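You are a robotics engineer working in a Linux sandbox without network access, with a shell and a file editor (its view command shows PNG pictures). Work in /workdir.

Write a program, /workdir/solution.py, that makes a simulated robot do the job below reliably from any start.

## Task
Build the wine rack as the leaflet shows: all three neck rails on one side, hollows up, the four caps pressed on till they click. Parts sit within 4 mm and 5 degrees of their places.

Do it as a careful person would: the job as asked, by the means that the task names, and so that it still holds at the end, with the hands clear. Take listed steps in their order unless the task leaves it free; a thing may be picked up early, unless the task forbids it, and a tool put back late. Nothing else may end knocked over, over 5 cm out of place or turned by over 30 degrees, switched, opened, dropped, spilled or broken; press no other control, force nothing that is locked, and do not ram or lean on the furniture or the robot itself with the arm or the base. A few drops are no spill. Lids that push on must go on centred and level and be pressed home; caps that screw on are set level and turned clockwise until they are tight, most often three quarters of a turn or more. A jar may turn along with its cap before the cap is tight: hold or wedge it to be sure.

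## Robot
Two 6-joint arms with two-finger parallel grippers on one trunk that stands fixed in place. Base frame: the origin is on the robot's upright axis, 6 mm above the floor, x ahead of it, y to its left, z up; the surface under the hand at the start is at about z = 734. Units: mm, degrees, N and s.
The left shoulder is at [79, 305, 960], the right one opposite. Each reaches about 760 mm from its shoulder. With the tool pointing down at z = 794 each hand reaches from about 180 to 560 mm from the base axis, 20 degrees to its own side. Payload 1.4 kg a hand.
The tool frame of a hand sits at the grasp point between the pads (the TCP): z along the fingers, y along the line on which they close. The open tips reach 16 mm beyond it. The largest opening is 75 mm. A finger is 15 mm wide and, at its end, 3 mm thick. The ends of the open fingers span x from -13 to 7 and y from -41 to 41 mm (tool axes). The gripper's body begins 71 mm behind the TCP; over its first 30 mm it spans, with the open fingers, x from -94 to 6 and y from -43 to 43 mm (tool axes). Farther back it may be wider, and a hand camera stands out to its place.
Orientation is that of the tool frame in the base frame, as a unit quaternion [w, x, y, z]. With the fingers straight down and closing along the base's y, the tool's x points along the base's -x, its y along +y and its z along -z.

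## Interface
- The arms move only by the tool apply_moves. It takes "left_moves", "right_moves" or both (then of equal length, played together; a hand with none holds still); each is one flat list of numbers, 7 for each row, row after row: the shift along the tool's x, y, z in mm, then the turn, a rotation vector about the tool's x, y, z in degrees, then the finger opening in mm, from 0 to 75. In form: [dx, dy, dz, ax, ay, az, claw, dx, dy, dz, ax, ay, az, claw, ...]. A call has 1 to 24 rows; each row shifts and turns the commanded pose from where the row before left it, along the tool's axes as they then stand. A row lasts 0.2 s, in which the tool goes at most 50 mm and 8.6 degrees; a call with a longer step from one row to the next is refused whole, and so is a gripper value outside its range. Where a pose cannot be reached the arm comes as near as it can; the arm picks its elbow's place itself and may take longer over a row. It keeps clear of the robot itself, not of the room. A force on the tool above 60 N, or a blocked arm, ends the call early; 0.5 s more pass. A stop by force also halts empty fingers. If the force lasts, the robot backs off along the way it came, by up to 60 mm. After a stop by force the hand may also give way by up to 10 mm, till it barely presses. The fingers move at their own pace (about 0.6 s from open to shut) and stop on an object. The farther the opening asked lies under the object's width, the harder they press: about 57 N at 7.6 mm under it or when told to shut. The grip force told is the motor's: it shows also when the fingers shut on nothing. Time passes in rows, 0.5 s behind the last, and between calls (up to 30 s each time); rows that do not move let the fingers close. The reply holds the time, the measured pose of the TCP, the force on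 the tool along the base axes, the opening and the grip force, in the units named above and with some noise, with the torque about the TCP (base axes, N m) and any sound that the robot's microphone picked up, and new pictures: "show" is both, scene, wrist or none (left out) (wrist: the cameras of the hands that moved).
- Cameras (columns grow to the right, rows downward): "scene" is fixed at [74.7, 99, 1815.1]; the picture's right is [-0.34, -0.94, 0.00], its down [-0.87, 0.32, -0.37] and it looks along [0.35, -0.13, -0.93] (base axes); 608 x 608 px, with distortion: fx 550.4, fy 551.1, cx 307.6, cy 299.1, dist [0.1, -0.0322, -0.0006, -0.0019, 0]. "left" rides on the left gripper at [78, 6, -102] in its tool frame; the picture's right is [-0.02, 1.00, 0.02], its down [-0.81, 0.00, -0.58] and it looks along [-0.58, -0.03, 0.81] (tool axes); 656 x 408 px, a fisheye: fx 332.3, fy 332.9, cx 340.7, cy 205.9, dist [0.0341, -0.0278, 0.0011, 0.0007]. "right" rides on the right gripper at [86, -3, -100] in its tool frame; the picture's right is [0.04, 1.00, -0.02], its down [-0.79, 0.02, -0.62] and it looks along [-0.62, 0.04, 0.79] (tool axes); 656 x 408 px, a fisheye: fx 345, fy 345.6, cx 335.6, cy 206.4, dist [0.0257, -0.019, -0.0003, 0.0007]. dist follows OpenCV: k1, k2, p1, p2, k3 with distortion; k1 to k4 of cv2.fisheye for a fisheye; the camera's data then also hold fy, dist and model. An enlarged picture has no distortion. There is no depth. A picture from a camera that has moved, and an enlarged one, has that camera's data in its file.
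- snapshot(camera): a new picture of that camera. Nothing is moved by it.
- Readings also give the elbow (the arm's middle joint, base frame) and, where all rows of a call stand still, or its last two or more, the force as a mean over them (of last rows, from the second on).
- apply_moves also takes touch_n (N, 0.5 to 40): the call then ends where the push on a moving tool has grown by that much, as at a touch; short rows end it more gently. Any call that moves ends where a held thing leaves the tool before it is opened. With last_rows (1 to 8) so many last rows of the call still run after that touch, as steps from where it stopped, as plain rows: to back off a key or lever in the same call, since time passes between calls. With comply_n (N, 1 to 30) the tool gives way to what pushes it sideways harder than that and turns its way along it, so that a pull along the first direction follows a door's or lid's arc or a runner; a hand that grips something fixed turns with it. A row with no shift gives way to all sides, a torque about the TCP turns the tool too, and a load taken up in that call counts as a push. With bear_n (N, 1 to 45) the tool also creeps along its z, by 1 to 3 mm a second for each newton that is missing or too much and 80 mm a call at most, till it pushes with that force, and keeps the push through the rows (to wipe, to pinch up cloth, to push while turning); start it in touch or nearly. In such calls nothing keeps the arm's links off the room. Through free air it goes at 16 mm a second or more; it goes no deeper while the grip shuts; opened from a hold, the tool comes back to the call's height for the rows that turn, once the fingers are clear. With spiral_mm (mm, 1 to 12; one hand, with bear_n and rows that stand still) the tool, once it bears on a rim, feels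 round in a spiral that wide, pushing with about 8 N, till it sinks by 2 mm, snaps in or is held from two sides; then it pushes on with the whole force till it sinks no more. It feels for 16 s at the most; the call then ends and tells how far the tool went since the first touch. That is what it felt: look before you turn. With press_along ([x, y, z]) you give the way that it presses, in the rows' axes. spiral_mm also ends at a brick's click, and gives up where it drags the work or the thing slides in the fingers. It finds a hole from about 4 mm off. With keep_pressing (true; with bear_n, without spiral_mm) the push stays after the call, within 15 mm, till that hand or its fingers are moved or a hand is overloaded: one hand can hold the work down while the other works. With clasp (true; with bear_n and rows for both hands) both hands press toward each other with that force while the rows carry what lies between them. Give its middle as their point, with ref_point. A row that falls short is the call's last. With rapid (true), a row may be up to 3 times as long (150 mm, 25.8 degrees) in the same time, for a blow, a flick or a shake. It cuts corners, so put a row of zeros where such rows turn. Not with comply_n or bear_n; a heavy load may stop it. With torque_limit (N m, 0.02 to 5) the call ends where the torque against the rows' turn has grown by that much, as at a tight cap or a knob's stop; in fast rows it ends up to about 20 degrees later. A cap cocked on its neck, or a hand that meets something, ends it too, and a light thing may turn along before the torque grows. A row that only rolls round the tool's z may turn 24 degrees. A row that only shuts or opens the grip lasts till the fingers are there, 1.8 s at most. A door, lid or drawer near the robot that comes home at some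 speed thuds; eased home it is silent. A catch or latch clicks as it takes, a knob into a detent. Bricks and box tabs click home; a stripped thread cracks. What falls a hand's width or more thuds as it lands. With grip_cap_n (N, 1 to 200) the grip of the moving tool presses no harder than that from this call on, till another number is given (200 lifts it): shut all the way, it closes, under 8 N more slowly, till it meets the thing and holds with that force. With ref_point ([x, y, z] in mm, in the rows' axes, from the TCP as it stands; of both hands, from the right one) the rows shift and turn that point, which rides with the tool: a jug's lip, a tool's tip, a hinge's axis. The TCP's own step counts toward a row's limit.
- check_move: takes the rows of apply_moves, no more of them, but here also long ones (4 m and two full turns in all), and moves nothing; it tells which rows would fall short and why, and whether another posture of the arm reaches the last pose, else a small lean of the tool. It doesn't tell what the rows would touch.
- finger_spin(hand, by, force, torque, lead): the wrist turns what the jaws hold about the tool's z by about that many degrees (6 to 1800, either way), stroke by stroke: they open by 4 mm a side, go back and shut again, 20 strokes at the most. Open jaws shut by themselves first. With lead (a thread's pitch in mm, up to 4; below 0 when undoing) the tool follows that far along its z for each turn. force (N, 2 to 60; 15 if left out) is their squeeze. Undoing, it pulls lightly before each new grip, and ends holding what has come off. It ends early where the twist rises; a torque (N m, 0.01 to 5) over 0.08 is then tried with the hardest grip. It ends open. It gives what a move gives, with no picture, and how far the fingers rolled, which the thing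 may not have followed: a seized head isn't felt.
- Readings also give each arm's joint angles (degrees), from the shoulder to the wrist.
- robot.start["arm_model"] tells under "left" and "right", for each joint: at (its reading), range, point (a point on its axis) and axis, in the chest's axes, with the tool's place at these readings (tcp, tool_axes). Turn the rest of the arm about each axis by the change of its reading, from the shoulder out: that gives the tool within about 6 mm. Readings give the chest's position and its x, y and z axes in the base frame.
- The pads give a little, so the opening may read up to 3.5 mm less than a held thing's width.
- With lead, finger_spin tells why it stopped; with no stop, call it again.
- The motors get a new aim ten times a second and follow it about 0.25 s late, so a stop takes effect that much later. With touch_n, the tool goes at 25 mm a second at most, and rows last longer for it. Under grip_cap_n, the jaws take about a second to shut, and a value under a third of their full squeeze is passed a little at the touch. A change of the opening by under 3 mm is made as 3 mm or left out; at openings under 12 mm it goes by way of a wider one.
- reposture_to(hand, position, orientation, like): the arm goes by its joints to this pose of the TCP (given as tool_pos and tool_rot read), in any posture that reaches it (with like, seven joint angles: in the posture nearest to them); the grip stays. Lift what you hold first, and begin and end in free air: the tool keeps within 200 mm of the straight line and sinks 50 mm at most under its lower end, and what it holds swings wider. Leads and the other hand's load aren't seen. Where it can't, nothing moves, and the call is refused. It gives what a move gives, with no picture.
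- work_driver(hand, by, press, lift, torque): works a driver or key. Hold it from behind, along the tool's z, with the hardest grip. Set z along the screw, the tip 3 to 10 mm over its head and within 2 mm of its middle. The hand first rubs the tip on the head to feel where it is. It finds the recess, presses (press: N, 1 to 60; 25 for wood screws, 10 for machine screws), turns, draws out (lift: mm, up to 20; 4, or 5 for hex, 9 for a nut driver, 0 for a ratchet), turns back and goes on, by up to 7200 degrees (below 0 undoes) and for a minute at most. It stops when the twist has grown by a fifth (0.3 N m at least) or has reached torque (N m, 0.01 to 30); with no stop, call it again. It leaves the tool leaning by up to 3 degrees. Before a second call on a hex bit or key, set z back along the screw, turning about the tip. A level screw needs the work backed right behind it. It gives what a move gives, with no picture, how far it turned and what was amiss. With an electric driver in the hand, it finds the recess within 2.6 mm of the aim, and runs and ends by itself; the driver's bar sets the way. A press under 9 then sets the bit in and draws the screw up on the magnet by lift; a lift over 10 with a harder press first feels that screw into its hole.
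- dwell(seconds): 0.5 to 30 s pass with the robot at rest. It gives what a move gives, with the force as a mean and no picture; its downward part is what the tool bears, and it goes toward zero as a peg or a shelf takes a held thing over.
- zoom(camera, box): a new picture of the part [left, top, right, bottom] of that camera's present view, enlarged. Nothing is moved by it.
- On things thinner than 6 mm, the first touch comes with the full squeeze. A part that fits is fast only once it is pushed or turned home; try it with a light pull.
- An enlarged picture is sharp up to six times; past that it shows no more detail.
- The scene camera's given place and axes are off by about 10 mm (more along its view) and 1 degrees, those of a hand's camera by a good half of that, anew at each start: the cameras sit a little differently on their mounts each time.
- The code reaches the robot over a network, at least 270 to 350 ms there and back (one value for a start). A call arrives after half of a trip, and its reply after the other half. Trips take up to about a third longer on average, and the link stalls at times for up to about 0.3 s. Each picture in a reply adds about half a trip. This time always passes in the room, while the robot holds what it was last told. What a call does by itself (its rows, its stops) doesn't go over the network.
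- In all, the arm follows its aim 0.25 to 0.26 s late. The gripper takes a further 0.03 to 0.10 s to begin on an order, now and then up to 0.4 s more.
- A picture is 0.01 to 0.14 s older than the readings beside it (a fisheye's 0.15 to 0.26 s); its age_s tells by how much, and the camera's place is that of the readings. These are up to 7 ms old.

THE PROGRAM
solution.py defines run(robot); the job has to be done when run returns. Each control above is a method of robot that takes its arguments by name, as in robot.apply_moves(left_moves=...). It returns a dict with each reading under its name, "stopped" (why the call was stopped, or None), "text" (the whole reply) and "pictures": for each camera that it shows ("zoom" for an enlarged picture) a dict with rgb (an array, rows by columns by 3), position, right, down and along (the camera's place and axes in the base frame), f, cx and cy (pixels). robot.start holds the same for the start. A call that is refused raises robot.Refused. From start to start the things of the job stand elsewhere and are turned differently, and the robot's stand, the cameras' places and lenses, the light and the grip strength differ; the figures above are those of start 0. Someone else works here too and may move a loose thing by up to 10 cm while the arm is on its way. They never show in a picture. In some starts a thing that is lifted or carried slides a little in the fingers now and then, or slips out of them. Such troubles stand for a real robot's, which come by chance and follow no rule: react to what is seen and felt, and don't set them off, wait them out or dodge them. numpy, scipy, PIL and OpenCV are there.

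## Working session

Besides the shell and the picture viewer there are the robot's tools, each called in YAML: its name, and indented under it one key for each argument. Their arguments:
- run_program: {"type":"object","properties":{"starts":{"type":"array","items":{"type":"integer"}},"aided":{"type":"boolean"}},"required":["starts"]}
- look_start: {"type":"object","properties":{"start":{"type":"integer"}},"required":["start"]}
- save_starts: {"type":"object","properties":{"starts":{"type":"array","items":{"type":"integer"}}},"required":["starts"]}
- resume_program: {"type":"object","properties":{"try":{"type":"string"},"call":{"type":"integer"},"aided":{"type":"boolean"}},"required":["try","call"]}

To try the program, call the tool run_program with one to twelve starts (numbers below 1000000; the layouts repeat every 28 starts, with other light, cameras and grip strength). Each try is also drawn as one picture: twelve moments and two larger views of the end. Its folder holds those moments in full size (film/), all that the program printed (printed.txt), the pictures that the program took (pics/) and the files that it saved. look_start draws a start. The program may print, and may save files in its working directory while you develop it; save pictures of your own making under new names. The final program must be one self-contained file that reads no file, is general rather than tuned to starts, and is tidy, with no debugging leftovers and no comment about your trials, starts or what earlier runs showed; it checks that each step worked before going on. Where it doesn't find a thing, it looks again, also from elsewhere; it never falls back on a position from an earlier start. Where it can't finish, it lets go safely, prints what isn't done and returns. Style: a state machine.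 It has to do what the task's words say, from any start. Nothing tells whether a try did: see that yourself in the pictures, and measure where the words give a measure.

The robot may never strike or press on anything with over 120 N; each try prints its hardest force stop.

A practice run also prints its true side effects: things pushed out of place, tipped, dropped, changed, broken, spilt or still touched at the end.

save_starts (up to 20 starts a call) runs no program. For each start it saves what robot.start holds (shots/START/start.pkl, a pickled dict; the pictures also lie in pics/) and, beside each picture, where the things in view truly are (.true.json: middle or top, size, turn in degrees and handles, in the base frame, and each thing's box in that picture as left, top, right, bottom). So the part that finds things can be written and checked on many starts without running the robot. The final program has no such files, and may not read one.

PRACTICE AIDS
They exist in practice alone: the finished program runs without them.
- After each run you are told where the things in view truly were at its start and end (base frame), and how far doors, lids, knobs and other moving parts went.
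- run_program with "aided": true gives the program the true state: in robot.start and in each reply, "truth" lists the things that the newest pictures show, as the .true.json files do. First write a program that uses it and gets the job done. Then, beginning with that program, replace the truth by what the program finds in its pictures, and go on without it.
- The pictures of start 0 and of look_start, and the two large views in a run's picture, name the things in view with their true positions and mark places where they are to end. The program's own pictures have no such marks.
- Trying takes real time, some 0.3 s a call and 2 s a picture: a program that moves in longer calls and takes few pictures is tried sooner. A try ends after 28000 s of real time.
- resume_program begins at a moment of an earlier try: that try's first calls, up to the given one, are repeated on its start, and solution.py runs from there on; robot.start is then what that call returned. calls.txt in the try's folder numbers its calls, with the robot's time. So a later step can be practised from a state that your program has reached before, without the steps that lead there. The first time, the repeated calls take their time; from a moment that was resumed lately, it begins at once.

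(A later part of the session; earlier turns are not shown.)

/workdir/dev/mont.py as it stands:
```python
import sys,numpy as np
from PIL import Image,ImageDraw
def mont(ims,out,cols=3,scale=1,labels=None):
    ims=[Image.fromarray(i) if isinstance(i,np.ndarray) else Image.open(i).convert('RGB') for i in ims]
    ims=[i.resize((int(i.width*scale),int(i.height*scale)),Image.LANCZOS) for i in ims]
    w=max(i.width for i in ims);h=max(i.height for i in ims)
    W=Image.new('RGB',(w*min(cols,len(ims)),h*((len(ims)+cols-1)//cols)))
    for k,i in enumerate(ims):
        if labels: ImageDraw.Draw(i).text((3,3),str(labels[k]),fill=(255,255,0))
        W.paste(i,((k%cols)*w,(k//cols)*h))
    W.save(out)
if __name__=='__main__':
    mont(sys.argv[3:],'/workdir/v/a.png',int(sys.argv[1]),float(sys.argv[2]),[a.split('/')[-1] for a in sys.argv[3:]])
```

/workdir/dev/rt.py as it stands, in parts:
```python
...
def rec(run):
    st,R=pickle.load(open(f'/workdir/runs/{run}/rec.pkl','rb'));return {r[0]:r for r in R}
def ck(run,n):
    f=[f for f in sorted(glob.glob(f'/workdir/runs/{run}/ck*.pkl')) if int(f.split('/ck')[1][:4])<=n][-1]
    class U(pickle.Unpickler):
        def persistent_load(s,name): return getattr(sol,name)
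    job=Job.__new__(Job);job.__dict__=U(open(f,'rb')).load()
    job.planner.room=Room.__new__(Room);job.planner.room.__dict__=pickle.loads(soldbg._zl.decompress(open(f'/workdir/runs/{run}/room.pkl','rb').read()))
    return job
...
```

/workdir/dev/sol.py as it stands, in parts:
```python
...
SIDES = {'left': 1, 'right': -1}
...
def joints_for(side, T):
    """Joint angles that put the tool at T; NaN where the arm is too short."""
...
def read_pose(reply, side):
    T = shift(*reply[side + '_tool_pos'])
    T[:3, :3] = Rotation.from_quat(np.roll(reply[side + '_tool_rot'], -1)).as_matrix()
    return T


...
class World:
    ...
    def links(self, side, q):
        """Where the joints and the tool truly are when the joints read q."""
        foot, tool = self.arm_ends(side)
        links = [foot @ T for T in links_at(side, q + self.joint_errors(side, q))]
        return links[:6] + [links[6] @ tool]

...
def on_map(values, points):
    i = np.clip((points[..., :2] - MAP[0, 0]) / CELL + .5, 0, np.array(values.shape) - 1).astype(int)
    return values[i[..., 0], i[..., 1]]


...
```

```bash
cd /workdir && cat src/80_job.py dev/debug_tail.py dev/rt.py dev/t14.py dev/build.py
```

```text
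# ---------------------------------------------------------------- the job

# Poses from which the left hand overlooks the table: x, y, z, yaw, tilt.
SURVEY = [(260, 330, 985, 0, 0), (250, 360, 985, 60, 0), (350, 350, 980, 70, 0), (400, 340, 970, 0, 3),
          (420, 150, 980, -25, 12), (280, 130, 985, -20, 0), (340, 150, 980, -90, 0), (300, 340, 980, -80, 0)]
LOOKOUTS = {side: [tool_pose(*np.multiply(pose, (1, sign, 1, sign, 1))) for pose in SURVEY]
            for side, sign in SIDES.items()}
PARKED = {side: tool_pose(110, 445 * sign, 1000, 70 * sign) for side, sign in SIDES.items()}
MAX_TROUBLES = 12


def flat(pose, z):
    """The pose laid level at this height."""
    return shift(*pose[:2, 3], z) @ turn('z', heading(pose))


class Job:
    """The state machine. Each state is a method that does its step, checks it and gives the next state."""

    def __init__(self, robot):
        self.world = World({side: read_pose(robot.start, side) for side in SIDES})
        self.arms = Arms(robot, self.world)
        self.steps = leaflet()
        self.seats = sum(self.steps, [])
        self.planner = self.base = self.errand = self.last_seen = None
        self.troubles = 0

    def run(self, state):
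        while state:
            try:
                state = state()
            except Trouble as trouble:
                print(f'Trouble: {trouble}.')
                self.troubles += 1
                state = self.recover if self.troubles < MAX_TROUBLES and self.planner else None

    # ------------------------------------------------------------ helpers

    def look(self, side, part):
        """Takes a picture and fits the world to it. Tells how well the part shows where it should."""
        view = self.arms.view(side)
        self.world.prepare(view)
        return self.world.track(view, part)[part][1]

    def travel(self, side, goal, held=None):
        self.arms.follow(side, self.planner.way(side, goal, self.arms.gap(side), held))

    def park(self, side):
        if miss(self.world.readings[side], PARKED[side]) > 20:
            self.travel(side, self.world.hand_frame(side, PARKED[side])[0])

    def reach_for(self, side, part, grip):
        """Brings the open hand before a part. Tells whether it is still there."""
        self.arms.set_fingers(opening_for(part.kind, self.world.scale), side)
        self.travel(side, backed_off(self.world.pose(part) @ grip, 50, part.kind in BY_PEG))
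        return self.look(side, part) > .55 - .05 * part.troubles

    def straddle(self, side, part, grip):
        """Brings the fingers to either side of a part; leaning ones close in first, to stay off the table."""
        tool, lean = self.world.pose(part) @ grip, lean_of(grip)
        for distance, tolerance in ((50, 4), (30, 2), (5, 2)):
            self.arms.steer(side, backed_off(tool, distance, part.kind in BY_PEG), tolerance)
        if lean > 1:
            _, width, _, top = np.multiply(HOLDS[part.kind], self.world.scale)
            self.arms.set_fingers(width + 4 + top * lean / 100, side)
        self.arms.steer(side, tool)

    def goal(self):
        """The pose in which the errand leaves its part."""
        errand = self.errand
        return (self.planner.seat_pose(errand.seat) if errand.spot is None else errand.spot) @ errand.turn

    def over_goal(self, height):
        """The pose of the hand that holds the part so high over its goal."""
        return shift(z=height) @ self.goal() @ self.world.grip(self.errand.part)

    def height(self):
        return self.world.pose(self.errand.part)[2, 3] - self.goal()[2, 3]

    def lose(self, part):
        self.last_seen = self.world.pose(part)[:3, 3]
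        self.world.parts.remove(part)
        self.errand = None
        return self.search

    # ------------------------------------------------------------ states

    def survey(self):
        arms, world, views = self.arms, self.world, []
        arms.send({'right': between(arms.command['right'], PARKED['right'], 40)})
        for side in SIDES:
            for pose in LOOKOUTS[side]:
                arms.send({side: between(arms.command[side], pose, 40)})
                views.append(arms.view(side))
            for pose in (LOOKOUTS[side][0], PARKED[side]):
                arms.send({side: between(arms.command[side], pose, 40)})
        readings = dict(world.readings)
        calibrate_cameras(world, views)
        self.base = find_base(world, views)
        if not self.base:
            raise Trouble('the base does not show')
        self.planner = Planner(world, find_parts(world, views), self.steps)
        for view in views:
            world.observe(view)
        for side in SIDES:
            world.moved(side, readings[side])
        self.planner.plan_slide()
        return self.choose

    def choose(self):
        planner = self.planner
        if not planner.open_seats():
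            return self.finish
        if planner.slide and not planner.slide.blockers:
            return self.slide_base
        self.errand = planner.clear_away(planner.slide.blockers.pop()) if planner.slide else planner.next_errand()
        if not self.errand:
            self.troubles += 4
            raise Trouble('no part can be brought to its place')
        return self.reach

    def slide_base(self):
        arms, world, base, slide = self.arms, self.world, self.base, self.planner.slide
        for side in SIDES:
            if not self.reach_for(side, base, slide.grips[side]):
                raise Trouble('the base is not where it was')
            self.straddle(side, base, slide.grips[side])
        arms.set_fingers(0, *SIDES)
        poses = np.array(between(world.pose(base), flat(slide.sweep[-1], world.table), 8))
        arms.send({side: arms.reading_at(side, poses @ slide.grips[side]) for side in SIDES})
        arms.relax(*SIDES)
        arms.set_fingers(opening_for('base', world.scale), *SIDES)
        world.lay(base, poses[-1], 6 * ON_TABLE)
        self.planner.slide = None
        for side in SIDES:
            arms.move(side, shift(z=50) @ world.hand(side))
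            self.look(side, base)
        return self.choose

    def reach(self):
        side, part = self.errand.side, self.errand.part
        self.park(*set(SIDES) - {side})
        return self.grasp if self.reach_for(side, part, self.errand.grip) else self.lose(part)

    def grasp(self):
        arms, world, side, part, grip = self.arms, self.world, self.errand.side, self.errand.part, self.errand.grip
        self.straddle(side, part, grip)
        arms.set_fingers(0, side)
        if arms.gap(side) < .7 * HOLDS[part.kind][1]:
            raise Trouble(f'the fingers missed the {part.kind}')
        world.attach(part, side, inv(squared(part.kind, inv(world.pose(part)) @ world.hand(side))))
        world.loosen(part, np.array([1, .3, 1, .5, 1, .5]) + lean_of(grip) / 10, world.hand(side))
        arms.move(side, shift(z=40 if part.kind in BY_PEG else HOVER) @ world.hand(side), 6)
        self.look(side, part)
        return self.carry

    def carry(self):
        errand = self.errand
        self.travel(errand.side, self.over_goal(self.planner.seat_lift(errand.seat) if errand.spot is None else HOVER), errand.part)
        self.look(errand.side, errand.part)
        return self.insert if errand.spot is None else self.set_down

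    def set_down(self):
        side = self.errand.side
        self.arms.steer(side, self.over_goal(5))
        self.arms.move(side, self.over_goal(-1.5), 3)
        return self.release

    def insert(self):
        arms, world, side, part, seat = self.arms, self.world, self.errand.side, self.errand.part, self.errand.seat
        top = seat.depth * world.scale
        arms.steer(side, self.over_goal(top + 7), 3)
        arms.steer(side, self.over_goal(top + 3), 1.5)
        self.look(side, part)
        arms.steer(side, self.over_goal(top + 2))
        lag = inv(world.readings[side]) @ arms.command[side]
        for height in np.linspace(top - 7, -2, round(top / 12) + 1):
            goal = arms.reading_at(side, self.over_goal(height)) @ lag
            arms.send({side: between(arms.command[side], goal, 3)})
            if self.height() > height + 8:
                raise Trouble(f'the {seat.kind} does not go on')
        world.loosen(self.base, ON_TABLE)
        self.look(side, part)
        return self.release

    def release(self):
        arms, world, side, part, seat = self.arms, self.world, self.errand.side, self.errand.part, self.errand.seat
        seated = self.errand.spot is None
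        arms.relax(side)
        arms.set_fingers(max(arms.gap(side) + 8, opening_for(part.kind, world.scale)), side)
        if seated:
            world.attach(part, self.base, seat.anchor @ self.errand.turn)
            world.loosen(part, (.3, .3, 1, .2, .2, .1))
            seat.part = part
        else:
            world.lay(part, flat(world.pose(part), world.table), 2 * ON_TABLE)
        arms.move(side, backed_off(world.hand(side), 25, seated or part.kind in BY_PEG))
        self.look(side, self.base if seated else part)
        self.errand = None
        return self.choose

    def recover(self):
        arms, world, errand = self.arms, self.world, self.errand
        arms.relax(*SIDES)
        if not errand:
            return self.choose
        side, part = errand.side, errand.part
        part.troubles += 1
        if part.holder == side and arms.gap(side) > .7 * HOLDS[part.kind][1]:
            if norm((world.pose(part) - self.goal())[:2, 3]) < 15 and errand.spot is None:
                arms.move(side, shift(z=self.planner.seat_lift(errand.seat) - self.height()) @ world.hand(side), 4)
            self.look(side, part)
            if part.troubles % 2 == 0:
                self.errand = self.planner.detour(part, errand.seat) or errand
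            return self.carry
        if arms.opening[side] == 0:
            arms.set_fingers(opening_for(part.kind, world.scale), side)
            return self.lose(part)
        return self.choose

    def search(self):
        """Looks for the parts that are lacking, first from above where one was last seen."""
        world, views = self.world, []
        lookouts = [(side, pose) for side in SIDES for pose in LOOKOUTS[side]]
        for side, pose in sorted(lookouts, key=lambda lookout: norm((carry(lookout[1], (-100, 0, 240)) - self.last_seen)[:2]))[:6]:
            try:
                self.park(*set(SIDES) - {side})
                self.travel(side, pose)
            except Trouble:
                continue
            self.arms.set_fingers(75, side)
            views.append(self.arms.view(side))
            world.prepare(views[-1])
            world.observe(views[-1])
            if len(views) > 1:
                find_parts(world, views, self.planner.room)
            if not lacking(world, KIT):
                return self.choose
        self.troubles += 20
        raise Trouble('a part is not to be seen')

    def finish(self):
        for side in SIDES:
            self.park(side)


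def run(robot):
    job = Job(robot)
    job.run(job.survey)
# ================= DEBUG TAIL (not part of the final program)
import pickle as _pk, zlib as _zl, time as _tm, traceback as _tb, os as _os
RESUME = None
STOP = None
np.set_printoptions(suppress=True, precision=1, linewidth=200, floatmode='fixed')
_D = dict(n=0, job=None, rec=[], t0=_tm.time(), save=True)
_real_run = run
def _f(v): return '[' + ' '.join(f'{x:.1f}' for x in v) + ']'
class _Rec:
    def __init__(s, robot): s.robot, s.start, s.Refused = robot, robot.start, robot.Refused
    def __getattr__(s, name):
        def call(**kw):
            try: r = getattr(s.robot, name)(**kw)
            finally: _D['n'] += 1
            _D['rec'].append((_D['n'], name, kw, {**r, 'pictures': {k: {a: b for a, b in p.items() if a != 'rgb'} for k, p in r.get('pictures', {}).items()}}))
            odd = [l for l in r['text'].split('\n') if not l.startswith(('clock', 'left_', 'right_', 'chest', 'left joints', 'right joints', 'picture')) and 'pics/' not in l]
            j = _D['job']; msg = ''
            for side in SIDES:
                if side + '_moves' in kw:
                    w = j.world; old = w.readings[side]; w.readings[side] = read_pose(r, side)
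                    msg += f" {side[0]}{len(kw[side + '_moves']) // 7} gap{r[side + '_finger_gap']} F{_f(r.get(side + '_mean force', r[side + '_force']))}"
                    try:
                        e = j.errand
                        if e and e.side == side and e.part in w.parts:
                            if e.part.holder == side: msg += ' goal' + _f(untwist(inv(j.goal()) @ w.pose(e.part)))
                            elif e.part.holder == 'table': msg += ' grip' + _f(untwist(inv(w.pose(e.part) @ e.grip) @ w.hand(side)))
                    except Exception as ex: msg += repr(ex)
                    w.readings[side] = old
            print(f"  {_D['n']}{msg}", *odd, r['stopped'] or '')
            return r
        return call
_observe = World.observe
def _obs(w, view, *a, **k):
    j = _D['job']; hand = lambda: w.hand_frame(view.side, view.reading)[0]
    watch = [p for p in ([j.base] + ([j.errand.part] if j.errand else [])) if p in w.parts] if j and j.planner else []
    before = [inv(hand()) @ w.pose(p) for p in watch]
    A = _observe(w, view, *a, **k)
    if watch: print('    see', *(f"{p.kind}({A[p][0]:.0f},{A[p][1]:.2f}){_f(untwist(inv(b) @ inv(hand()) @ w.pose(p)))}" for p, b in zip(watch, before)),
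                    'low:', *(f'{p.kind[0]}{w.parts.index(p)}({l:.0f},{s:.2f})' for p, (l, s) in A.items() if l > 60 and s < .5), f's{w.scale:.4f}')
    return A
World.observe = _obs
def _dump(job, name):
    robot, reply = job.arms.robot, job.arms.reply
    job.arms.robot, job.arms.reply = None, {**reply, 'pictures': {}}
    room = job.planner.room
    if not _os.path.exists('room.pkl'): open('room.pkl', 'wb').write(_zl.compress(_pk.dumps(room.__dict__)))
    job.planner.room = None
    class P(_pk.Pickler):
        def persistent_id(s, o): return o.__name__ if isinstance(o, type) and globals().get(o.__name__) is o and o.__module__ == Job.__module__ else None
    with open(f"ck{_D['n']:04d}_{name}.pkl", 'wb') as f: P(f).dump(job.__dict__)
    job.arms.robot, job.arms.reply, job.planner.room = robot, reply, room
def _load(path):
    class U(_pk.Unpickler):
        def persistent_load(s, name): return globals()[name]
    job = Job.__new__(Job); job.__dict__ = U(open(path, 'rb')).load()
    job.planner.room = Room.__new__(Room); job.planner.room.__dict__ = _pk.loads(_zl.decompress(open(_os.path.dirname(path) + '/room.pkl', 'rb').read()))
    return job
class _Stop(BaseException): pass
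def _state(name):
    f = getattr(Job, name)
    def g(job, *a):
        _D['job'] = job; e = job.errand; done = sum(bool(s.part) for s in job.seats)
        info = f"{e.side} {e.part.kind} cost {e.cost:.0f} tilt {np.degrees(np.arcsin(-e.grip[2, 0])):.0f} lean {np.degrees(np.arcsin(e.grip[2, 1])):.0f} at {_f(e.grip[:3, 3])} from {_f(job.world.pose(e.part)[:3, 3])} to {'seat' if e.spot is None else 'spot'} {_f(job.goal()[:3, 3])}" if e and name == 'reach' else ''
        print(f"{name.upper()} #{_D['n']} done {done} t{_tm.time() - _D['t0']:.0f} {info}", *a, flush=True)
        if _D['save'] and job.planner and name in ('choose', 'grasp', 'insert', 'press', 'search', 'recover', 'set_down', 'inspect', 'finish'): _dump(job, name)
        if STOP and STOP(job, name, done): raise _Stop
        try: return f(job, *a)
        except Trouble as t:
            print('TROUBLE', t, [x.name for x in _tb.extract_tb(t.__traceback__)][1:]); raise
    setattr(Job, name, g)
_names = list(Job.__dict__)
for _n in _names[_names.index('survey'):]:
    if not _n.startswith('_'): _state(_n)
def run(robot):
    robot = _Rec(robot)
    try:
        if RESUME:
            job = _D['job'] = _load(RESUME); fresh = Job(robot)
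            for a, b in ((job, fresh), (job.arms, fresh.arms), (job.world, fresh.world)): a.__dict__ = {**b.__dict__, **a.__dict__}
            job.arms.robot = robot; _D['n'] = int(RESUME.split('/ck')[1][:4])
            job.run(getattr(job, RESUME.split('/ck')[1][5:-4]))
        else: _real_run(robot)
    except _Stop: print('STOPPED')
    except Exception: print('CRASH', _tb.format_exc())
    if _D['save']:
        _pk.dump(({**robot.start, 'pictures': {}}, _D['rec']), open('rec.pkl', 'wb'))
        print(f"END t{_tm.time() - _D['t0']:.0f} cpu{_tm.process_time():.0f}" + '\n' * 3000)
# tools for runs made with the debug tail
from tools import *
import glob,soldbg,sol
from PIL import Image
np.set_printoptions(suppress=True,precision=2,linewidth=200,floatmode='maxprec')
def rec(run):
    st,R=pickle.load(open(f'/workdir/runs/{run}/rec.pkl','rb'));return {r[0]:r for r in R}
def ck(run,n):
    f=[f for f in sorted(glob.glob(f'/workdir/runs/{run}/ck*.pkl')) if int(f.split('/ck')[1][:4])<=n][-1]
    class U(pickle.Unpickler):
        def persistent_load(s,name): return getattr(sol,name)
    job=Job.__new__(Job);job.__dict__=U(open(f,'rb')).load()
    job.planner.room=Room.__new__(Room);job.planner.room.__dict__=pickle.loads(soldbg._zl.decompress(open(f'/workdir/runs/{run}/room.pkl','rb').read()))
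    return job
def getview(run,R,n,off=0):
    r=R[n][3];side=list(r['pictures'])[0]
    fs=sorted(glob.glob(f'/workdir/runs/{run}/pics/*.png'),key=lambda f:int(f.split('/')[-1].split('_')[0]));ks=[k for k in R if R[k][3]['pictures']]
    f=fs[ks.index(n)-len(ks)];assert side in f
    return View(side,{**r['pictures'][side],'rgb':np.array(Image.open(f).convert('RGB'))},r)
def show(run,ns,z=1.2,cols=2,off=0):
    R=rec(run);ims=[]
    for n in ns:
        n,c=n if isinstance(n,tuple) else (n,n)
        w=ck(run,c).world;v=getview(run,R,n,off);w.readings[v.side]=v.reading;w.prepare(v);ims.append(draw(w,v,z))
    mont(ims,'/workdir/v/a.png',cols,1,ns)
from tools import *
def tiltof(g): return round(np.degrees(np.arcsin(np.clip(-g[2,0],-1,1)))),round(np.degrees(np.arcsin(g[2,1]))),round(g[0,3])
for n in map(int,sys.argv[1:]):
  try:
    w,room=pickle.load(open(f'world{n}.pkl','rb'));pl=Planner(w,room,leaflet());t=time.time();log=[]
    for h in SIDES: w.moved(h,PARKED[h])
    def sethand(h,T): w.readings[h]=links_at(h,w.joints(h,T))[6]
    def do(e):
        k=e.part.kind;T=w.pose(e.part)@e.grip;o=opening_for(k,w.scale);lift=pl.seat_lift(e.seat) if e.spot is None else 12
        log.append(f"{'' if e.spot is None else '~'}{k[0]}{e.side[0].upper()}{e.cost:.0f}:{str(tiltof(e.grip)[0])+'*'*int(abs(e.grip[0,3])>20) if e.spot is None else tiltof(e.grip)}")
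        g=squared(k,e.grip)
        a=pl.way(e.side,backed_off(T,50,k in BY_PEG),o);sethand(e.side,shift(z=40 if k=='upright' else 12)@T);w.attach(e.part,e.side,inv(g))
        goal=(pl.seat_pose(e.seat) if e.spot is None else e.spot)@e.turn
        b=pl.way(e.side,shift(z=lift)@goal@g,o-15,e.part);sethand(e.side,goal@g)
        if e.spot is None: w.attach(e.part,w.parts[0],e.seat.anchor@e.turn);e.seat.part=e.part
        else: w.lay(e.part,goal,0)
        pl.way(e.side,w.hand_frame(e.side,PARKED[e.side])[0],o);w.readings[e.side]=PARKED[e.side]
    pl.plan_slide();m=pl.slide;B=w.pose(w.parts[0]);log.append(f'{time.time()-t:.0f}s')
    if m:
        log.append(f'move {B[:2,3].round()} {heading(B)%180:.0f} -> {m.sweep[-1][:2,3].round()} {heading(m.sweep[-1])%180:.0f}');B=m.sweep[-1]
        for p in m.blockers: do(pl.clear_away(p))
        w.lay(w.parts[0],B,0);pl.slide=None
    log.append('|')
    while not all(s.part for s in pl.seats):
        do(pl.next_errand())
        if len(log)>45: raise Trouble('loop')
    print(n,round(time.time()-t),' '.join(log),flush=True)
  except Exception as ex:
    import traceback
    pickle.dump(pl,open(f'/tmp/fail{n}.pkl','wb'))
    print(n,' '.join(log),'EXC',repr(ex),[f.lineno for f in traceback.extract_tb(ex.__traceback__)],flush=True)
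"""build.py            -> dev/sol.py only
build.py final      -> solution.py
build.py dbg [RESUME=path] [STOP=expr of job,name,done]"""
import glob,sys
src='\n\n'.join(open(f).read().strip('\n')+'\n' for f in sorted(glob.glob('/workdir/src/*.py')))
tail=open('/workdir/dev/debug_tail.py').read()
open('/workdir/dev/sol.py','w').write(src)
open('/workdir/dev/soldbg.py','w').write(src+'\n\n'+tail)
for a in sys.argv[2:]:
    k,v=a.split('=',1)
    if k=='RESUME': tail=tail.replace('RESUME = None',f"RESUME = '/workdir/runs/{v}'")
    if k=='STOP': tail=tail.replace('STOP = None',f'STOP = lambda job, name, done: {v}')
    if k=='EXTRA': src+='\n\n'+open(v).read()
if len(sys.argv)>1: open('/workdir/solution.py','w').write(src if sys.argv[1]=='final' else src+'\n\n'+tail)
```

```bash
cd /workdir/dev && cat > t20.py <<'EOF'
from rt import *
for run in sys.argv[1:]:
    R=rec(run);k=0
    for n,(i,name,kw,r) in R.items():
        bad=r['stopped'] or 'out of reach' in r['text']
        if bad and k<6:
            k+=1
            for side in SIDES:
                if side+'_moves' in kw:
                    odd=[l for l in r['text'].split('\n') if 'reach' in l]
                    print(run,n,side,np.round(r[side+'_tool_pos']),'q',r[side+'_joint angles'],'elbow',np.round(r[side+'_elbow']),'F',r[side+'_force'],(r['stopped'] or '')[:80],odd)
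EOF
python t20.py 012_start0 012_start6 012_start23 012_start8 012_start14 012_start17 012_start19 | cut -c1-460
```

```text
012_start0 273 left [ 190.  470. 1006.] q [-54.8, -0.1, 0.0, 99.4, 84.3, 91.4, 16.4] elbow [  71.  316. 1224.] F [-3.0, -2.4, 0.6] stopped in row 13 (left hand): the arm was blocked (forearm on something outside []
012_start0 304 left [194. 482. 987.] q [-55.6, -1.9, 0.0, 104.7, 76.2, 91.3, 15.1] elbow [  66.  309. 1224.] F [0.2, 2.3, 1.0] stopped in row 12 (left hand): the arm was blocked; the commanded pose is now th []
012_start0 464 left [ 188.  472. 1006.] q [-56.7, -1.1, 0.0, 100.4, 83.1, 89.8, 14.8] elbow [  68.  312. 1224.] F [-0.7, -0.4, 1.5] stopped in row 12 (left hand): the arm was blocked; the commanded pose is now th []
012_start0 556 left [187. 488. 993.] q [-54.1, -1.0, 0.0, 102.6, 78.1, 97.3, 17.4] elbow [  69.  312. 1224.] F [0.0, 0.3, 0.6] stopped in row 14 (left hand): the arm was blocked; the commanded pose is now th []
012_start0 559 left [189. 484. 994.] q [-53.0, -0.1, 0.0, 101.6, 79.7, 97.4, 18.5] elbow [  72.  316. 1224.] F [-2.8, -3.6, -0.5] stopped in row 3 (left hand): the arm was blocked; the commanded pose is now the []
012_start0 562 left [198. 480. 994.] q [-50.4, 1.6, 0.0, 100.2, 81.1, 98.5, 21.2] elbow [  77.  321. 1224.] F [-0.8, -0.6, 1.1] stopped in row 4 (left hand): the arm was blocked; the commanded pose is now the []
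012_start6 49 right [355. -68. 842.] q [38.7, 30.6, 0.0, 96.9, 46.0, 83.8, -29.9] elbow [ 180. -203. 1187.] F [5.0, 3.9, -1.2]  ['right hand out of reach, approached as far as the arm can: row 13 (row 13: the arm would meet the other arm; short by 4.0 mm and 1.0 degrees)']
012_start6 76 right [277.  -6. 845.] q [52.1, 28.0, 0.0, 100.1, 44.2, 91.8, 19.1] elbow [ 149. -186. 1193.] F [0.8, 2.6, -0.2]  ['right hand out of reach, approached as far as the arm can: row 1 (row 1: the arm would meet the other arm; short by 19.0 mm and 2.0 degrees)']
012_start6 79 right [280.  -9. 846.] q [51.5, 27.7, 0.0, 100.2, 44.3, 91.8, 19.0] elbow [ 149. -188. 1194.] F [3.0, 4.6, -0.7]  ['right hand out of reach, approached as far as the arm can: row 1 (row 1: the arm would meet the other arm; short by 15.0 mm and 2.0 degrees)']
012_start6 82 right [281. -10. 846.] q [51.2, 27.7, 0.0, 100.2, 44.3, 91.8, 18.9] elbow [ 149. -189. 1194.] F [-0.4, 2.3, -1.5]  ['right hand out of reach, approached as far as the arm can: row 1 (row 1: the arm would meet the other arm; short by 15.0 mm and 2.0 degrees)']
012_start6 178 right [336. 174. 850.] q [59.7, 50.1, 0.0, 64.6, 37.1, 83.1, -26.3] elbow [ 172. -108. 1129.] F [0.0, 1.0, -0.1] stopped in row 11 (right hand): the held thing left the tool; the commanded pose []
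012_start6 277 left [188. 512. 965.] q [-57.9, 0.6, 0.0, 106.9, 68.4, 90.7, -2.1] elbow [  72.  319. 1224.] F [-2.3, -3.0, -1.0] stopped in row 14 (left hand): the arm was blocked; the commanded pose is now th []
012_start23 403 left [133. 452. 972.] q [-65.9, -12.7, 0.0, 117.7, 75.5, 89.8, 5.8] elbow [  44.  265. 1218.] F [0.0, -1.0, -0.9] stopped in row 6 (left hand): the arm was blocked; the commanded pose is now the []
012_start23 459 left [ 118.  448. 1000.] q [-68.9, -14.2, 0.0, 112.6, 82.4, 90.3, 1.6] elbow [  44.  258. 1216.] F [0.1, -1.7, -0.2] stopped in row 3 (left hand): the arm was blocked; the commanded pose is now the []
012_start23 462 left [ 122.  440. 1011.] q [-66.4, -11.0, 0.0, 108.7, 88.0, 90.9, 5.2] elbow [  48.  272. 1219.] F [-2.3, -4.2, 3.8] stopped in row 5 (left hand): the arm was blocked; the commanded pose is now the []
012_start23 465 left [ 123.  436. 1012.] q [-65.7, -10.4, 0.0, 108.3, 89.2, 91.2, 6.0] elbow [  49.  275. 1220.] F [0.6, -2.0, 0.9] stopped in row 3 (left hand): the arm was blocked; the commanded pose is now the []
012_start23 468 left [144. 445. 998.] q [-60.5, -6.5, 0.0, 108.4, 85.9, 92.9, 13.3] elbow [  55.  292. 1222.] F [-0.3, -1.6, -1.1] stopped in row 5 (left hand): the arm was blocked; the commanded pose is now the []
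012_start23 636 left [ 119.  450. 1002.] q [-68.6, -14.4, 0.0, 112.2, 82.3, 89.5, -1.8] elbow [  43.  258. 1216.] F [0.2, 0.9, 0.7] stopped in row 3 (left hand): the arm was blocked (forearm on something outside) []
012_start8 104 left [520. 540. 795.] q [-27.5, 51.5, 0.0, 73.3, 34.5, 79.6, -44.7] elbow [ 261.  405. 1124.] F [1.6, -9.1, 2.5] stopped in row 3 (left hand): the arm was blocked; the commanded pose is now the []
012_start8 110 left [514. 540. 792.] q [-27.8, 51.7, 0.0, 73.3, 35.4, 79.8, -44.1] elbow [ 261.  406. 1124.] F [-13.8, -21.7, 5.2] stopped in row 5 (left hand): the arm was blocked (forearm on something outside) []
012_start8 114 left [513. 539. 790.] q [-27.9, 51.0, 0.0, 75.3, 34.1, 78.9, -47.4] elbow [ 259.  405. 1126.] F [2.8, -8.9, 0.8] stopped in row 5 (left hand): the arm was blocked (forearm on something outside) []
012_start8 118 left [502. 536. 787.] q [-28.3, 50.4, 0.0, 76.8, 35.0, 78.0, -49.0] elbow [ 257.  406. 1128.] F [-5.7, -14.7, 0.8] stopped in row 6 (left hand): the arm was blocked; the commanded pose is now the []
012_start8 124 left [479. 540. 776.] q [-30.2, 49.3, 0.0, 81.3, 33.3, 78.4, -44.9] elbow [ 250.  411. 1132.] F [-5.0, -30.7, 6.3] stopped in row 7 (left hand): the force on the tool passed its limit at 60 N (th []
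012_start8 130 left [468. 533. 781.] q [-29.4, 49.5, 0.0, 79.2, 39.1, 80.3, -44.8] elbow [ 252.  408. 1132.] F [-8.4, -18.6, 7.7] stopped in row 4 (left hand): the arm was blocked (forearm on something outside) []
012_start14 49 right [360. 126. 884.] q [55.0, 43.5, 0.0, 67.7, 42.5, 95.2, 18.6] elbow [ 176. -135. 1151.] F [-4.3, -6.4, -0.3]  ['right hand out of reach, approached as far as the arm can: row 14 (row 14: the arm would meet the other arm; short by 15.0 mm and 1.0 degrees)']
012_start14 59 right [360. 127. 886.] q [55.0, 43.5, 0.0, 67.5, 42.6, 95.2, 18.6] elbow [ 176. -135. 1151.] F [-3.0, -3.9, -0.6]  ['right hand out of reach, approached as far as the arm can: row 1 (row 1: the arm would meet the other arm; short by 13.0 mm and 1.0 degrees)']
012_start14 68 right [360. 128. 884.] q [55.1, 43.7, 0.0, 67.4, 42.6, 95.2, 18.6] elbow [ 176. -134. 1151.] F [-2.5, -3.2, -0.6]  ['right hand out of reach, approached as far as the arm can: row 1 (row 1: the arm would meet the other arm; short by 13.0 mm and 1.0 degrees)']
012_start14 77 right [359. 127. 884.] q [55.1, 43.6, 0.0, 67.5, 42.6, 95.2, 18.6] elbow [ 176. -134. 1151.] F [2.5, 2.1, -0.2]  ['right hand out of reach, approached as far as the arm can: row 1 (row 1: the arm would meet the other arm; short by 13.0 mm and 1.0 degrees)']
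012_start14 86 right [355. 133. 880.] q [56.0, 44.2, 0.0, 67.6, 41.6, 95.6, 18.5] elbow [ 174. -131. 1149.] F [-5.3, -8.1, -1.5]  ['right hand out of reach, approached as far as the arm can: row 1 (row 1: the arm would meet the other arm; short by 5.0 mm and 0.0 degrees)']
012_start14 93 left [469. 190. 805.] q [15.4, 39.4, 0.0, 91.5, 36.7, 85.7, -19.6] elbow [ 241.  250. 1164.] F [-3.0, 1.1, 0.6]  ['left hand out of reach, approached as far as the arm can: row 3 (row 3: the arm would meet the other arm; short by 5.0 mm and 0.0 degrees)']
012_start17 43 left [263. 215. 765.] q [22.6, 10.6, 0.0, 149.8, 6.5, 86.0, -14.7] elbow [ 123.  274. 1219.] F [-1.3, 1.2, 2.8]  ["left hand out of reach, approached as far as the arm can: row 3 (row 3: the arm would meet the robot's body; short by 3.0 mm and 0.0 degrees)"]
012_start17 133 right [211. 130. 800.] q [70.8, 41.9, 0.0, 88.6, 33.3, 81.0, -38.2] elbow [ 125. -115. 1156.] F [-0.1, -1.6, 1.9]  ["right hand out of reach, approached as far as the arm can: row 16 (row 16: the arm would meet the robot's body; short by 10.0 mm and 0.0 degrees)"]
012_start17 137 right [211. 130. 800.] q [70.8, 41.9, 0.0, 88.6, 33.3, 81.0, -38.2] elbow [ 125. -115. 1156.] F [-0.3, -1.5, 0.5]  ["right hand out of reach, approached as far as the arm can: row 1 (row 1: the arm would meet the robot's body; short by 8.0 mm and 0.0 degrees)"]
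012_start17 141 right [211. 130. 800.] q [70.8, 41.9, 0.0, 88.6, 33.3, 81.0, -38.2] elbow [ 125. -115. 1156.] F [-0.4, -2.2, 0.8]  ["right hand out of reach, approached as far as the arm can: row 1 (row 1: the arm would meet the robot's body; short by 8.0 mm and 0.0 degrees)"]
012_start17 145 right [211. 130. 800.] q [70.8, 41.9, 0.0, 88.6, 33.3, 81.0, -38.2] elbow [ 125. -115. 1156.] F [-1.1, -2.3, 1.3]  ["right hand out of reach, approached as far as the arm can: row 1 (row 1: the arm would meet the robot's body; short by 8.0 mm and 0.0 degrees)"]
012_start17 149 right [211. 130. 800.] q [70.8, 41.9, 0.0, 88.6, 33.3, 81.0, -38.2] elbow [ 125. -115. 1156.] F [-0.1, -2.6, 0.9]  ["right hand out of reach, approached as far as the arm can: row 1 (row 1: the arm would meet the robot's body; short by 8.0 mm and 0.0 degrees)"]
012_start19 44 left [191. 265. 793.] q [28.3, 14.2, 0.0, 143.1, 41.7, 88.5, -54.5] elbow [ 135.  260. 1216.] F [-1.6, 1.6, 2.0]  ["left hand out of reach, approached as far as the arm can: row 1 (row 1: the arm would meet the robot's body; short by 4.0 mm and 0.0 degrees)"]
012_start19 50 left [191. 266. 789.] q [28.0, 15.5, 0.0, 143.1, 40.8, 88.5, -54.6] elbow [ 140.  258. 1214.] F [-0.2, 0.4, 1.8]  ["left hand out of reach, approached as far as the arm can: row 2 (row 2: the arm would meet the robot's body; short by 7.0 mm and 0.0 degrees)"]
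012_start19 57 left [193. 277. 799.] q [8.9, 4.0, 0.0, 148.1, 41.5, 75.2, -72.5] elbow [  98.  294. 1223.] F [0.1, 0.4, 2.0]  ["left hand out of reach, approached as far as the arm can: row 1 (row 1: the arm would meet the robot's body; short by 3.0 mm and 0.0 degrees)"]
012_start19 63 left [193. 274. 797.] q [14.4, 5.4, 0.0, 147.7, 40.4, 79.0, -67.2] elbow [ 104.  289. 1223.] F [0.0, 0.3, 1.6]  ["left hand out of reach, approached as far as the arm can: row 1 (row 1: the arm would meet the robot's body; short by 8.0 mm and 0.0 degrees)"]
012_start19 68 left [198. 170. 804.] q [46.7, 14.6, 0.0, 134.4, 40.3, 85.2, -35.1] elbow [ 119.  237. 1215.] F [-0.6, 1.1, 0.7]  ["left hand out of reach, approached as far as the arm can: row 2 (row 2: the arm would meet the robot's body; short by 5.0 mm and 0.0 degrees)"]
012_start19 73 left [199. 170. 804.] q [46.8, 14.0, 0.0, 135.0, 39.6, 85.5, -34.9] elbow [ 117.  239. 1216.] F [-0.9, 0.5, 1.8]  ["left hand out of reach, approached as far as the arm can: row 2 (row 2: the arm would meet the robot's body; short by 5.0 mm and 0.0 degrees)"]
```

```bash
cd /workdir && ls runs/012_start23 | grep -v ck0 ; ls runs/012_start23/film; ls runs | tail -30
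```

```text
calls.txt
film
film.png
pics
printed.txt
rec.pkl
room.pkl
solution.py
00_0s.png
01_38s.png
02_112s.png
03_171s.png
04_242s.png
05_376s.png
06_530s.png
07_819s.png
08_961s.png
09_1128s.png
10_1396s.png
11_1551s.png
008_start17
008_start19
008_start2
008_start23
008_start26
008_start7
009_start28
009_start29
009_start30
009_start31
009_start32
009_start33
009_start34
009_start35
009_start36
009_start37
010_start1
010_start17
010_start3
011_start1
012_start0
012_start14
012_start17
012_start19
012_start23
012_start26
012_start3
012_start6
012_start7
012_start8
```

View /workdir/runs/012_start23/film.png

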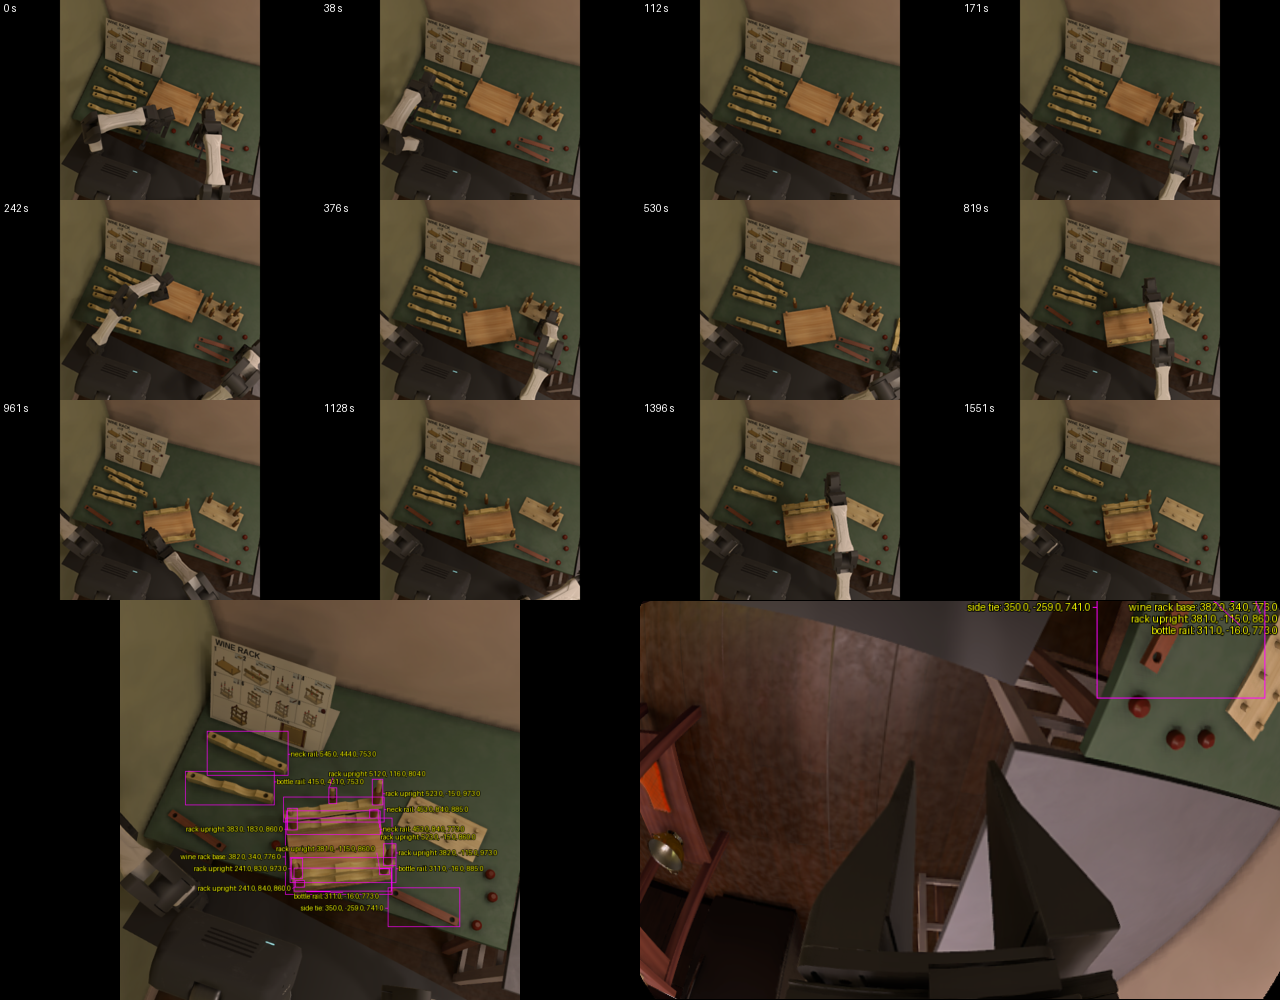

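View /workdir/runs/012_start0/film.png

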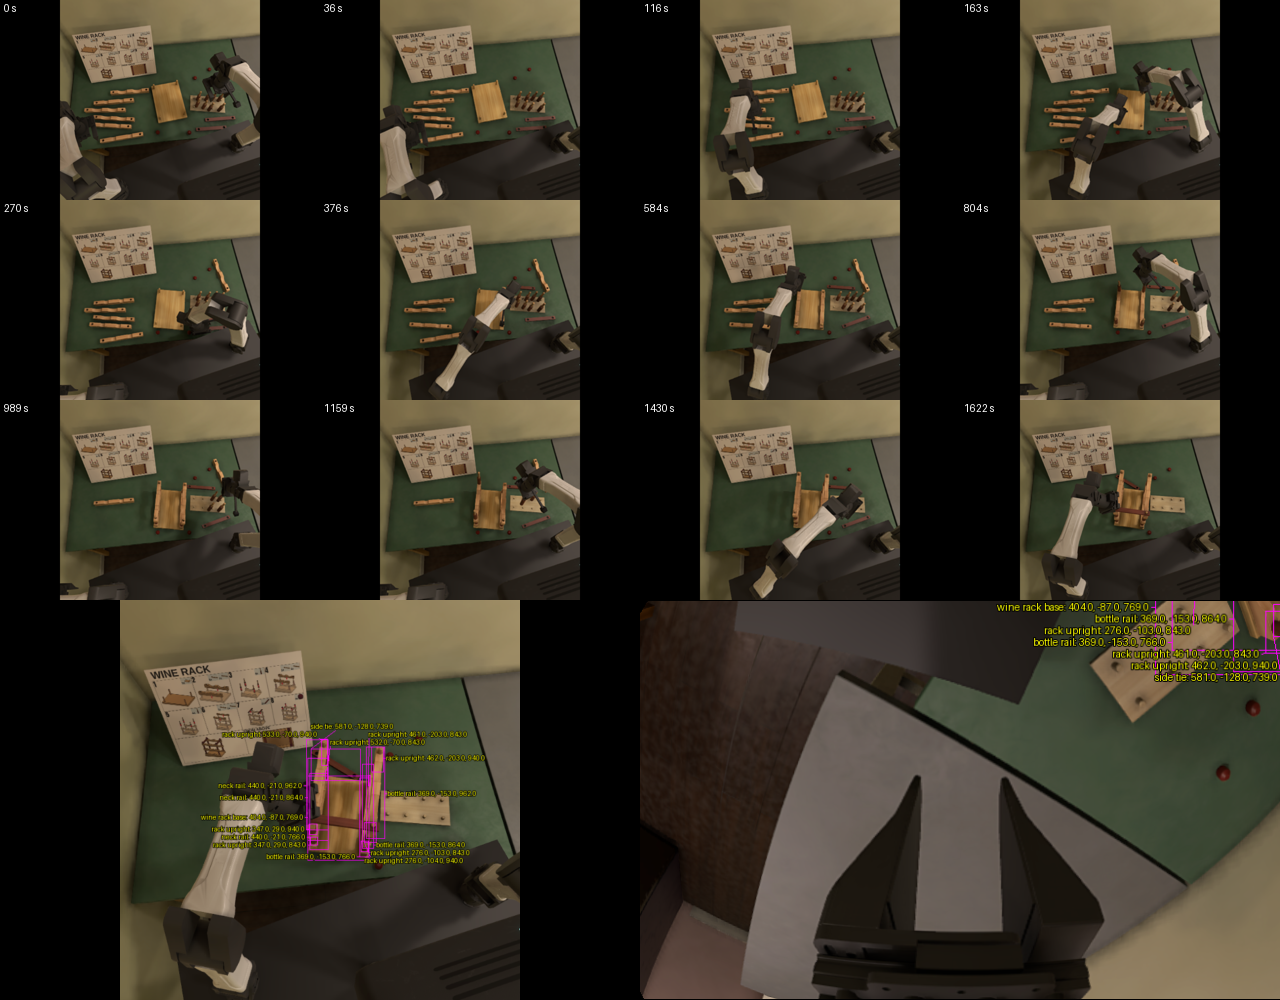

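```bash
cd /workdir/dev && cat tools.py && cat > t21.py <<'EOF'
from rt import *
for run in sys.argv[1:]:
    R=rec(run);k=0
    for n,(i,name,kw,r) in R.items():
        if r['stopped'] and 'left_moves' in kw and k<7:
            k+=1;j=ck(run,n);w=j.world;side='left'
            q=joints_for(side,read_pose(r,side));L=w.links(side,q)
            P=np.array([T[:3,3] for T in L])
            print(run,n,q.round(),'wrist',P[3].round(),P[4].round(),'tall',on_map(j.planner.room.tall,P).round(),'rim',on_map(j.planner.room.rim,P).round())
EOF
python t21.py 012_start0 012_start6 012_start23 012_start8
```

```text
import os
os.environ['OMP_NUM_THREADS']=os.environ['OPENBLAS_NUM_THREADS']='1'
from sol import *
import pickle,json,time,sys
from mont import mont
np.set_printoptions(suppress=True,precision=2,linewidth=200)
KIND={'wine rack base':'base','rack upright':'upright'}
def truth(n):
    T={}
    for c in ['scene','left','right']:
        for t in json.load(open(f'/workdir/shots/{n%28}/pics/000_{c}.true.json'))['things']: T[(t['name'],tuple(t['centre']))]=t
    T=list(T.values())
    s=np.mean([t['size'][0]/SHAPES[KIND.get(t['name'],t['name'])].size[0] for t in T if 'upr' not in t['name']])
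    return [(KIND.get(t['name'],t['name']),shift(*t['centre'][:2],t['foot_top_z'][0])@turn('z',t['yaw'])) for t in T],s
def drawo(rgb,uv,d,z=1.5,gamma=.7):
    im=cv2.resize((255*(rgb/255.)**gamma).astype(np.uint8),None,fx=z,fy=z,interpolation=cv2.INTER_CUBIC)
    for u,t in zip(uv,d):
        a,b=((u-t*.7+.5)*z-.5)*16,((u+t*.7+.5)*z-.5)*16
        cv2.line(im,tuple(a.astype(int)),tuple(b.astype(int)),(0,255,255),1,cv2.LINE_AA,4)
    return im
def draw(w,v,z=1.5):
    o=w.outline(v);return drawo(v.rgb,o.uv,o.direction,z)
def load(path):
    st,D=pickle.load(open(f'/workdir/runs/{path}/data.pkl','rb'))
    return st,[View(d[0],d[1]['pictures'][d[0]],d[1]) for d in D if d[0] in d[1]['pictures']]
COL={'base':(200,160,60),'neck rail':(255,120,120),'bottle rail':(255,200,120),'upright':(255,255,255),'side tie':(120,200,255),'cap':(255,0,255)}
def topdown(w,room,ghosts=(),z=1.6,pts=None):
    im=(np.dstack([(room.tall<0)*.5,(room.rim>0)*.25,(room.holder<0)*.7])*255).astype(np.uint8)
    im=cv2.resize(im,None,fx=z,fy=z,interpolation=cv2.INTER_NEAREST)
    P=lambda p:(((np.asarray(p)[...,:2]-MAP[0,0])/CELL+.5)*z)[...,::-1].round().astype(np.int32)
    for things,g in(([(p.kind,w.pose(p)) for p in w.parts],0),(ghosts,1)):
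        for k,T in things:
            b=carry(T,SHAPES[k].box*w.scale)[[0,2,6,4]]
            cv2.polylines(im,[P(b)],True,(0,255,0) if g else COL[k],1)
    cv2.polylines(im,[P([(60,-458),(156,-458),(156,458),(60,458)])],False,(128,128,128))
    if pts is not None:
        for p in P(pts): cv2.circle(im,tuple(map(int,p)),1,(255,255,0),-1)
    return np.ascontiguousarray(im[:int(250*z),int(30*z):int(490*z)][::-1,::-1])
012_start0 273 [ 55.  -0.  99.  84.  -1. -16.] wrist [ 212.  527. 1243.] [ 210.  521. 1169.] tall [366. 345. 343. 107. 114. 114. 171.] rim [-216. -209. -213. -124. -125. -125. -133.]
012_start0 304 [ 56.  -2. 105.  76.  -1. -15.] wrist [ 205.  522. 1228.] [ 206.  521. 1154.] tall [366. 345. 353. 115. 114. 114. 162.] rim [-216. -209. -216. -131. -128. -128. -132.]
012_start0 464 [ 57.  -1. 100.  83.   0. -15.] wrist [ 203.  527. 1243.] [ 201.  522. 1169.] tall [366. 345. 350. 109. 116. 116. 172.] rim [-216. -209. -214. -133. -134. -134. -135.]
012_start0 556 [ 54.  -1. 102.  78.  -7. -17.] wrist [ 214.  521. 1233.] [ 214.  520. 1159.] tall [366. 345. 350. 113. 116. 116. 157.] rim [-216. -209. -214. -123. -122. -122. -139.]
012_start0 559 [ 53.  -0. 102.  80.  -7. -19.] wrist [ 220.  521. 1233.] [ 219.  518. 1159.] tall [366. 345. 346. 111. 114. 114. 159.] rim [-216. -209. -212. -117. -116. -116. -135.]
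012_start0 562 [ 50.   2. 100.  81.  -8. -21.] wrist [ 235.  519. 1232.] [ 232.  515. 1158.] tall [366. 345. 339. 111. 114. 114. 161.] rim [-216. -209. -208. -101. -104. -104. -129.]
012_start0 565 [ 49.   2. 100.  82.  -9. -22.] wrist [ 241.  519. 1232.] [ 238.  514. 1158.] tall [366. 347. 335. 109. 116. 116. 162.] rim [-216. -205. -205.  -96.  -97.  -97. -122.]
012_start6 277 [ 58.   1. 107.  68.  -1.   2.] wrist [ 201.  536. 1207.] [ 205.  540. 1133.] tall [363. 344. 341. 116. 113. 113. 141.] rim [-197. -190. -190.  -78.  -75.  -75.  -88.]
012_start6 280 [ 57.   2. 106.  69.  -0.   2.] wrist [ 209.  537. 1205.] [ 211.  540. 1131.] tall [363. 344. 338. 115. 112. 112. 143.] rim [-197. -190. -187.  -69.  -69.  -69.  -82.]
012_start6 416 [ 50.   8.  92.  82.  -5. -26.] wrist [ 253.  540. 1237.] [ 253.  538. 1163.] tall [363. 347. 316. 109. 112. 112. 152.] rim [-197. -186. -171.  -27.  -27.  -27.  -42.]
012_start6 419 [ 49.   9.  91.  82.  -5. -27.] wrist [ 261.  540. 1236.] [ 259.  538. 1162.] tall [363. 347. 312. 108. 112. 112. 155.] rim [-197. -186. -165.  -18.  -21.  -21.  -39.]
012_start6 511 [ 56.   2. 108.  65.  -0.   2.] wrist [ 214.  534. 1196.] [ 218.  540. 1122.] tall [363. 344. 338. 118. 112. 112. 140.] rim [-197. -190. -187.  -66.  -60.  -60.  -73.]
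012_start6 514 [ 54.   4. 108.  64.  -0.   2.] wrist [ 224.  534. 1190.] [ 229.  539. 1116.] tall [363. 344. 332. 117. 111. 111. 139.] rim [-197. -190. -182.  -54.  -51.  -51.  -64.]
012_start6 517 [ 52.   5. 108.  63.  -0.   2.] wrist [ 233.  534. 1185.] [ 237.  539. 1111.] tall [363. 344. 328. 116. 110. 110. 135.] rim [-197. -187. -179.  -45.  -42.  -42.  -55.]
012_start23 403 [ 66. -13. 118.  75.   0.  -6.] wrist [ 156.  485. 1212.] [ 160.  492. 1138.] tall [297. 280. 332. 121. 116. 116. 135.] rim [-163. -148. -167.  -43.  -40.  -40.  -54.]
012_start23 459 [ 69. -14. 113.  82.  -0.  -2.] wrist [ 143.  483. 1239.] [ 146.  490. 1165.] tall [297. 277. 338. 123. 117. 117. 136.] rim [-163. -151. -168.  -56.  -52.  -52.  -72.]
012_start23 462 [ 66. -11. 109.  88.  -1.  -5.] wrist [ 157.  492. 1246.] [ 158.  493. 1172.] tall [297. 280. 326. 116. 116. 116. 146.] rim [-163. -151. -166.  -43.  -40.  -40.  -68.]
012_start23 465 [ 66. -10. 108.  89.  -1.  -6.] wrist [ 161.  493. 1245.] [ 161.  493. 1171.] tall [297. 280. 324. 116. 116. 116. 149.] rim [-163. -148. -166.  -37.  -37.  -37.  -68.]
012_start23 468 [ 60.  -6. 108.  86.  -3. -13.] wrist [ 189.  499. 1231.] [ 188.  498. 1157.] tall [297. 280. 306. 114. 114. 114. 143.] rim [-163. -148. -164.   -9.   -9.   -9.  -43.]
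012_start23 636 [ 69. -14. 112.  82.   1.   2.] wrist [ 145.  481. 1241.] [ 149.  489. 1167.] tall [294. 277. 341. 126. 118. 118. 133.] rim [-159. -148. -168.  -56.  -49.  -49.  -69.]
012_start8 104 [28. 52. 73. 35. 10. 45.] wrist [ 470.  514. 1036.] [496. 527. 968.] tall [397. 384. 256. 107.  87.  87.  68.] rim [-247. -231.  -71.   77.   57.   57.   38.]
012_start8 110 [28. 52. 73. 36. 10. 44.] wrist [ 469.  516. 1034.] [493. 529. 965.] tall [397. 384. 253. 104.  88.  88.  69.] rim [-247. -231.  -72.   74.   58.   58.   39.]
012_start8 114 [28. 51. 75. 34. 11. 47.] wrist [ 466.  511. 1032.] [491. 524. 963.] tall [397. 384. 256. 111.  91.  91.  74.] rim [-247. -231.  -74.   81.   61.   61.   44.]
012_start8 118 [28. 50. 77. 35. 12. 49.] wrist [ 461.  515. 1030.] [484. 527. 960.] tall [397. 384. 254. 106.  89.  89.  77.] rim [-247. -231.  -77.   76.   59.   59.   47.]
012_start8 124 [30. 49. 81. 33. 12. 45.] wrist [ 447.  520. 1020.] [468. 531. 950.] tall [397. 384. 252. 106.  90.  90.  81.] rim [-247. -231.  -81.   76.   60.   60.   51.]
012_start8 130 [29. 49. 79. 39. 10. 45.] wrist [ 453.  518. 1027.] [469. 527. 956.] tall [397. 384. 255. 104.  93.  93.  89.] rim [-247. -231.  -80.   74.   63.   63.   59.]
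012_start8 134 [29. 50. 77. 44. 10. 42.] wrist [ 457.  518. 1031.] [471. 525. 959.] tall [397. 384. 254. 104.  95.  95.  97.] rim [-247. -231.  -77.   74.   65.   65.   67.]
```

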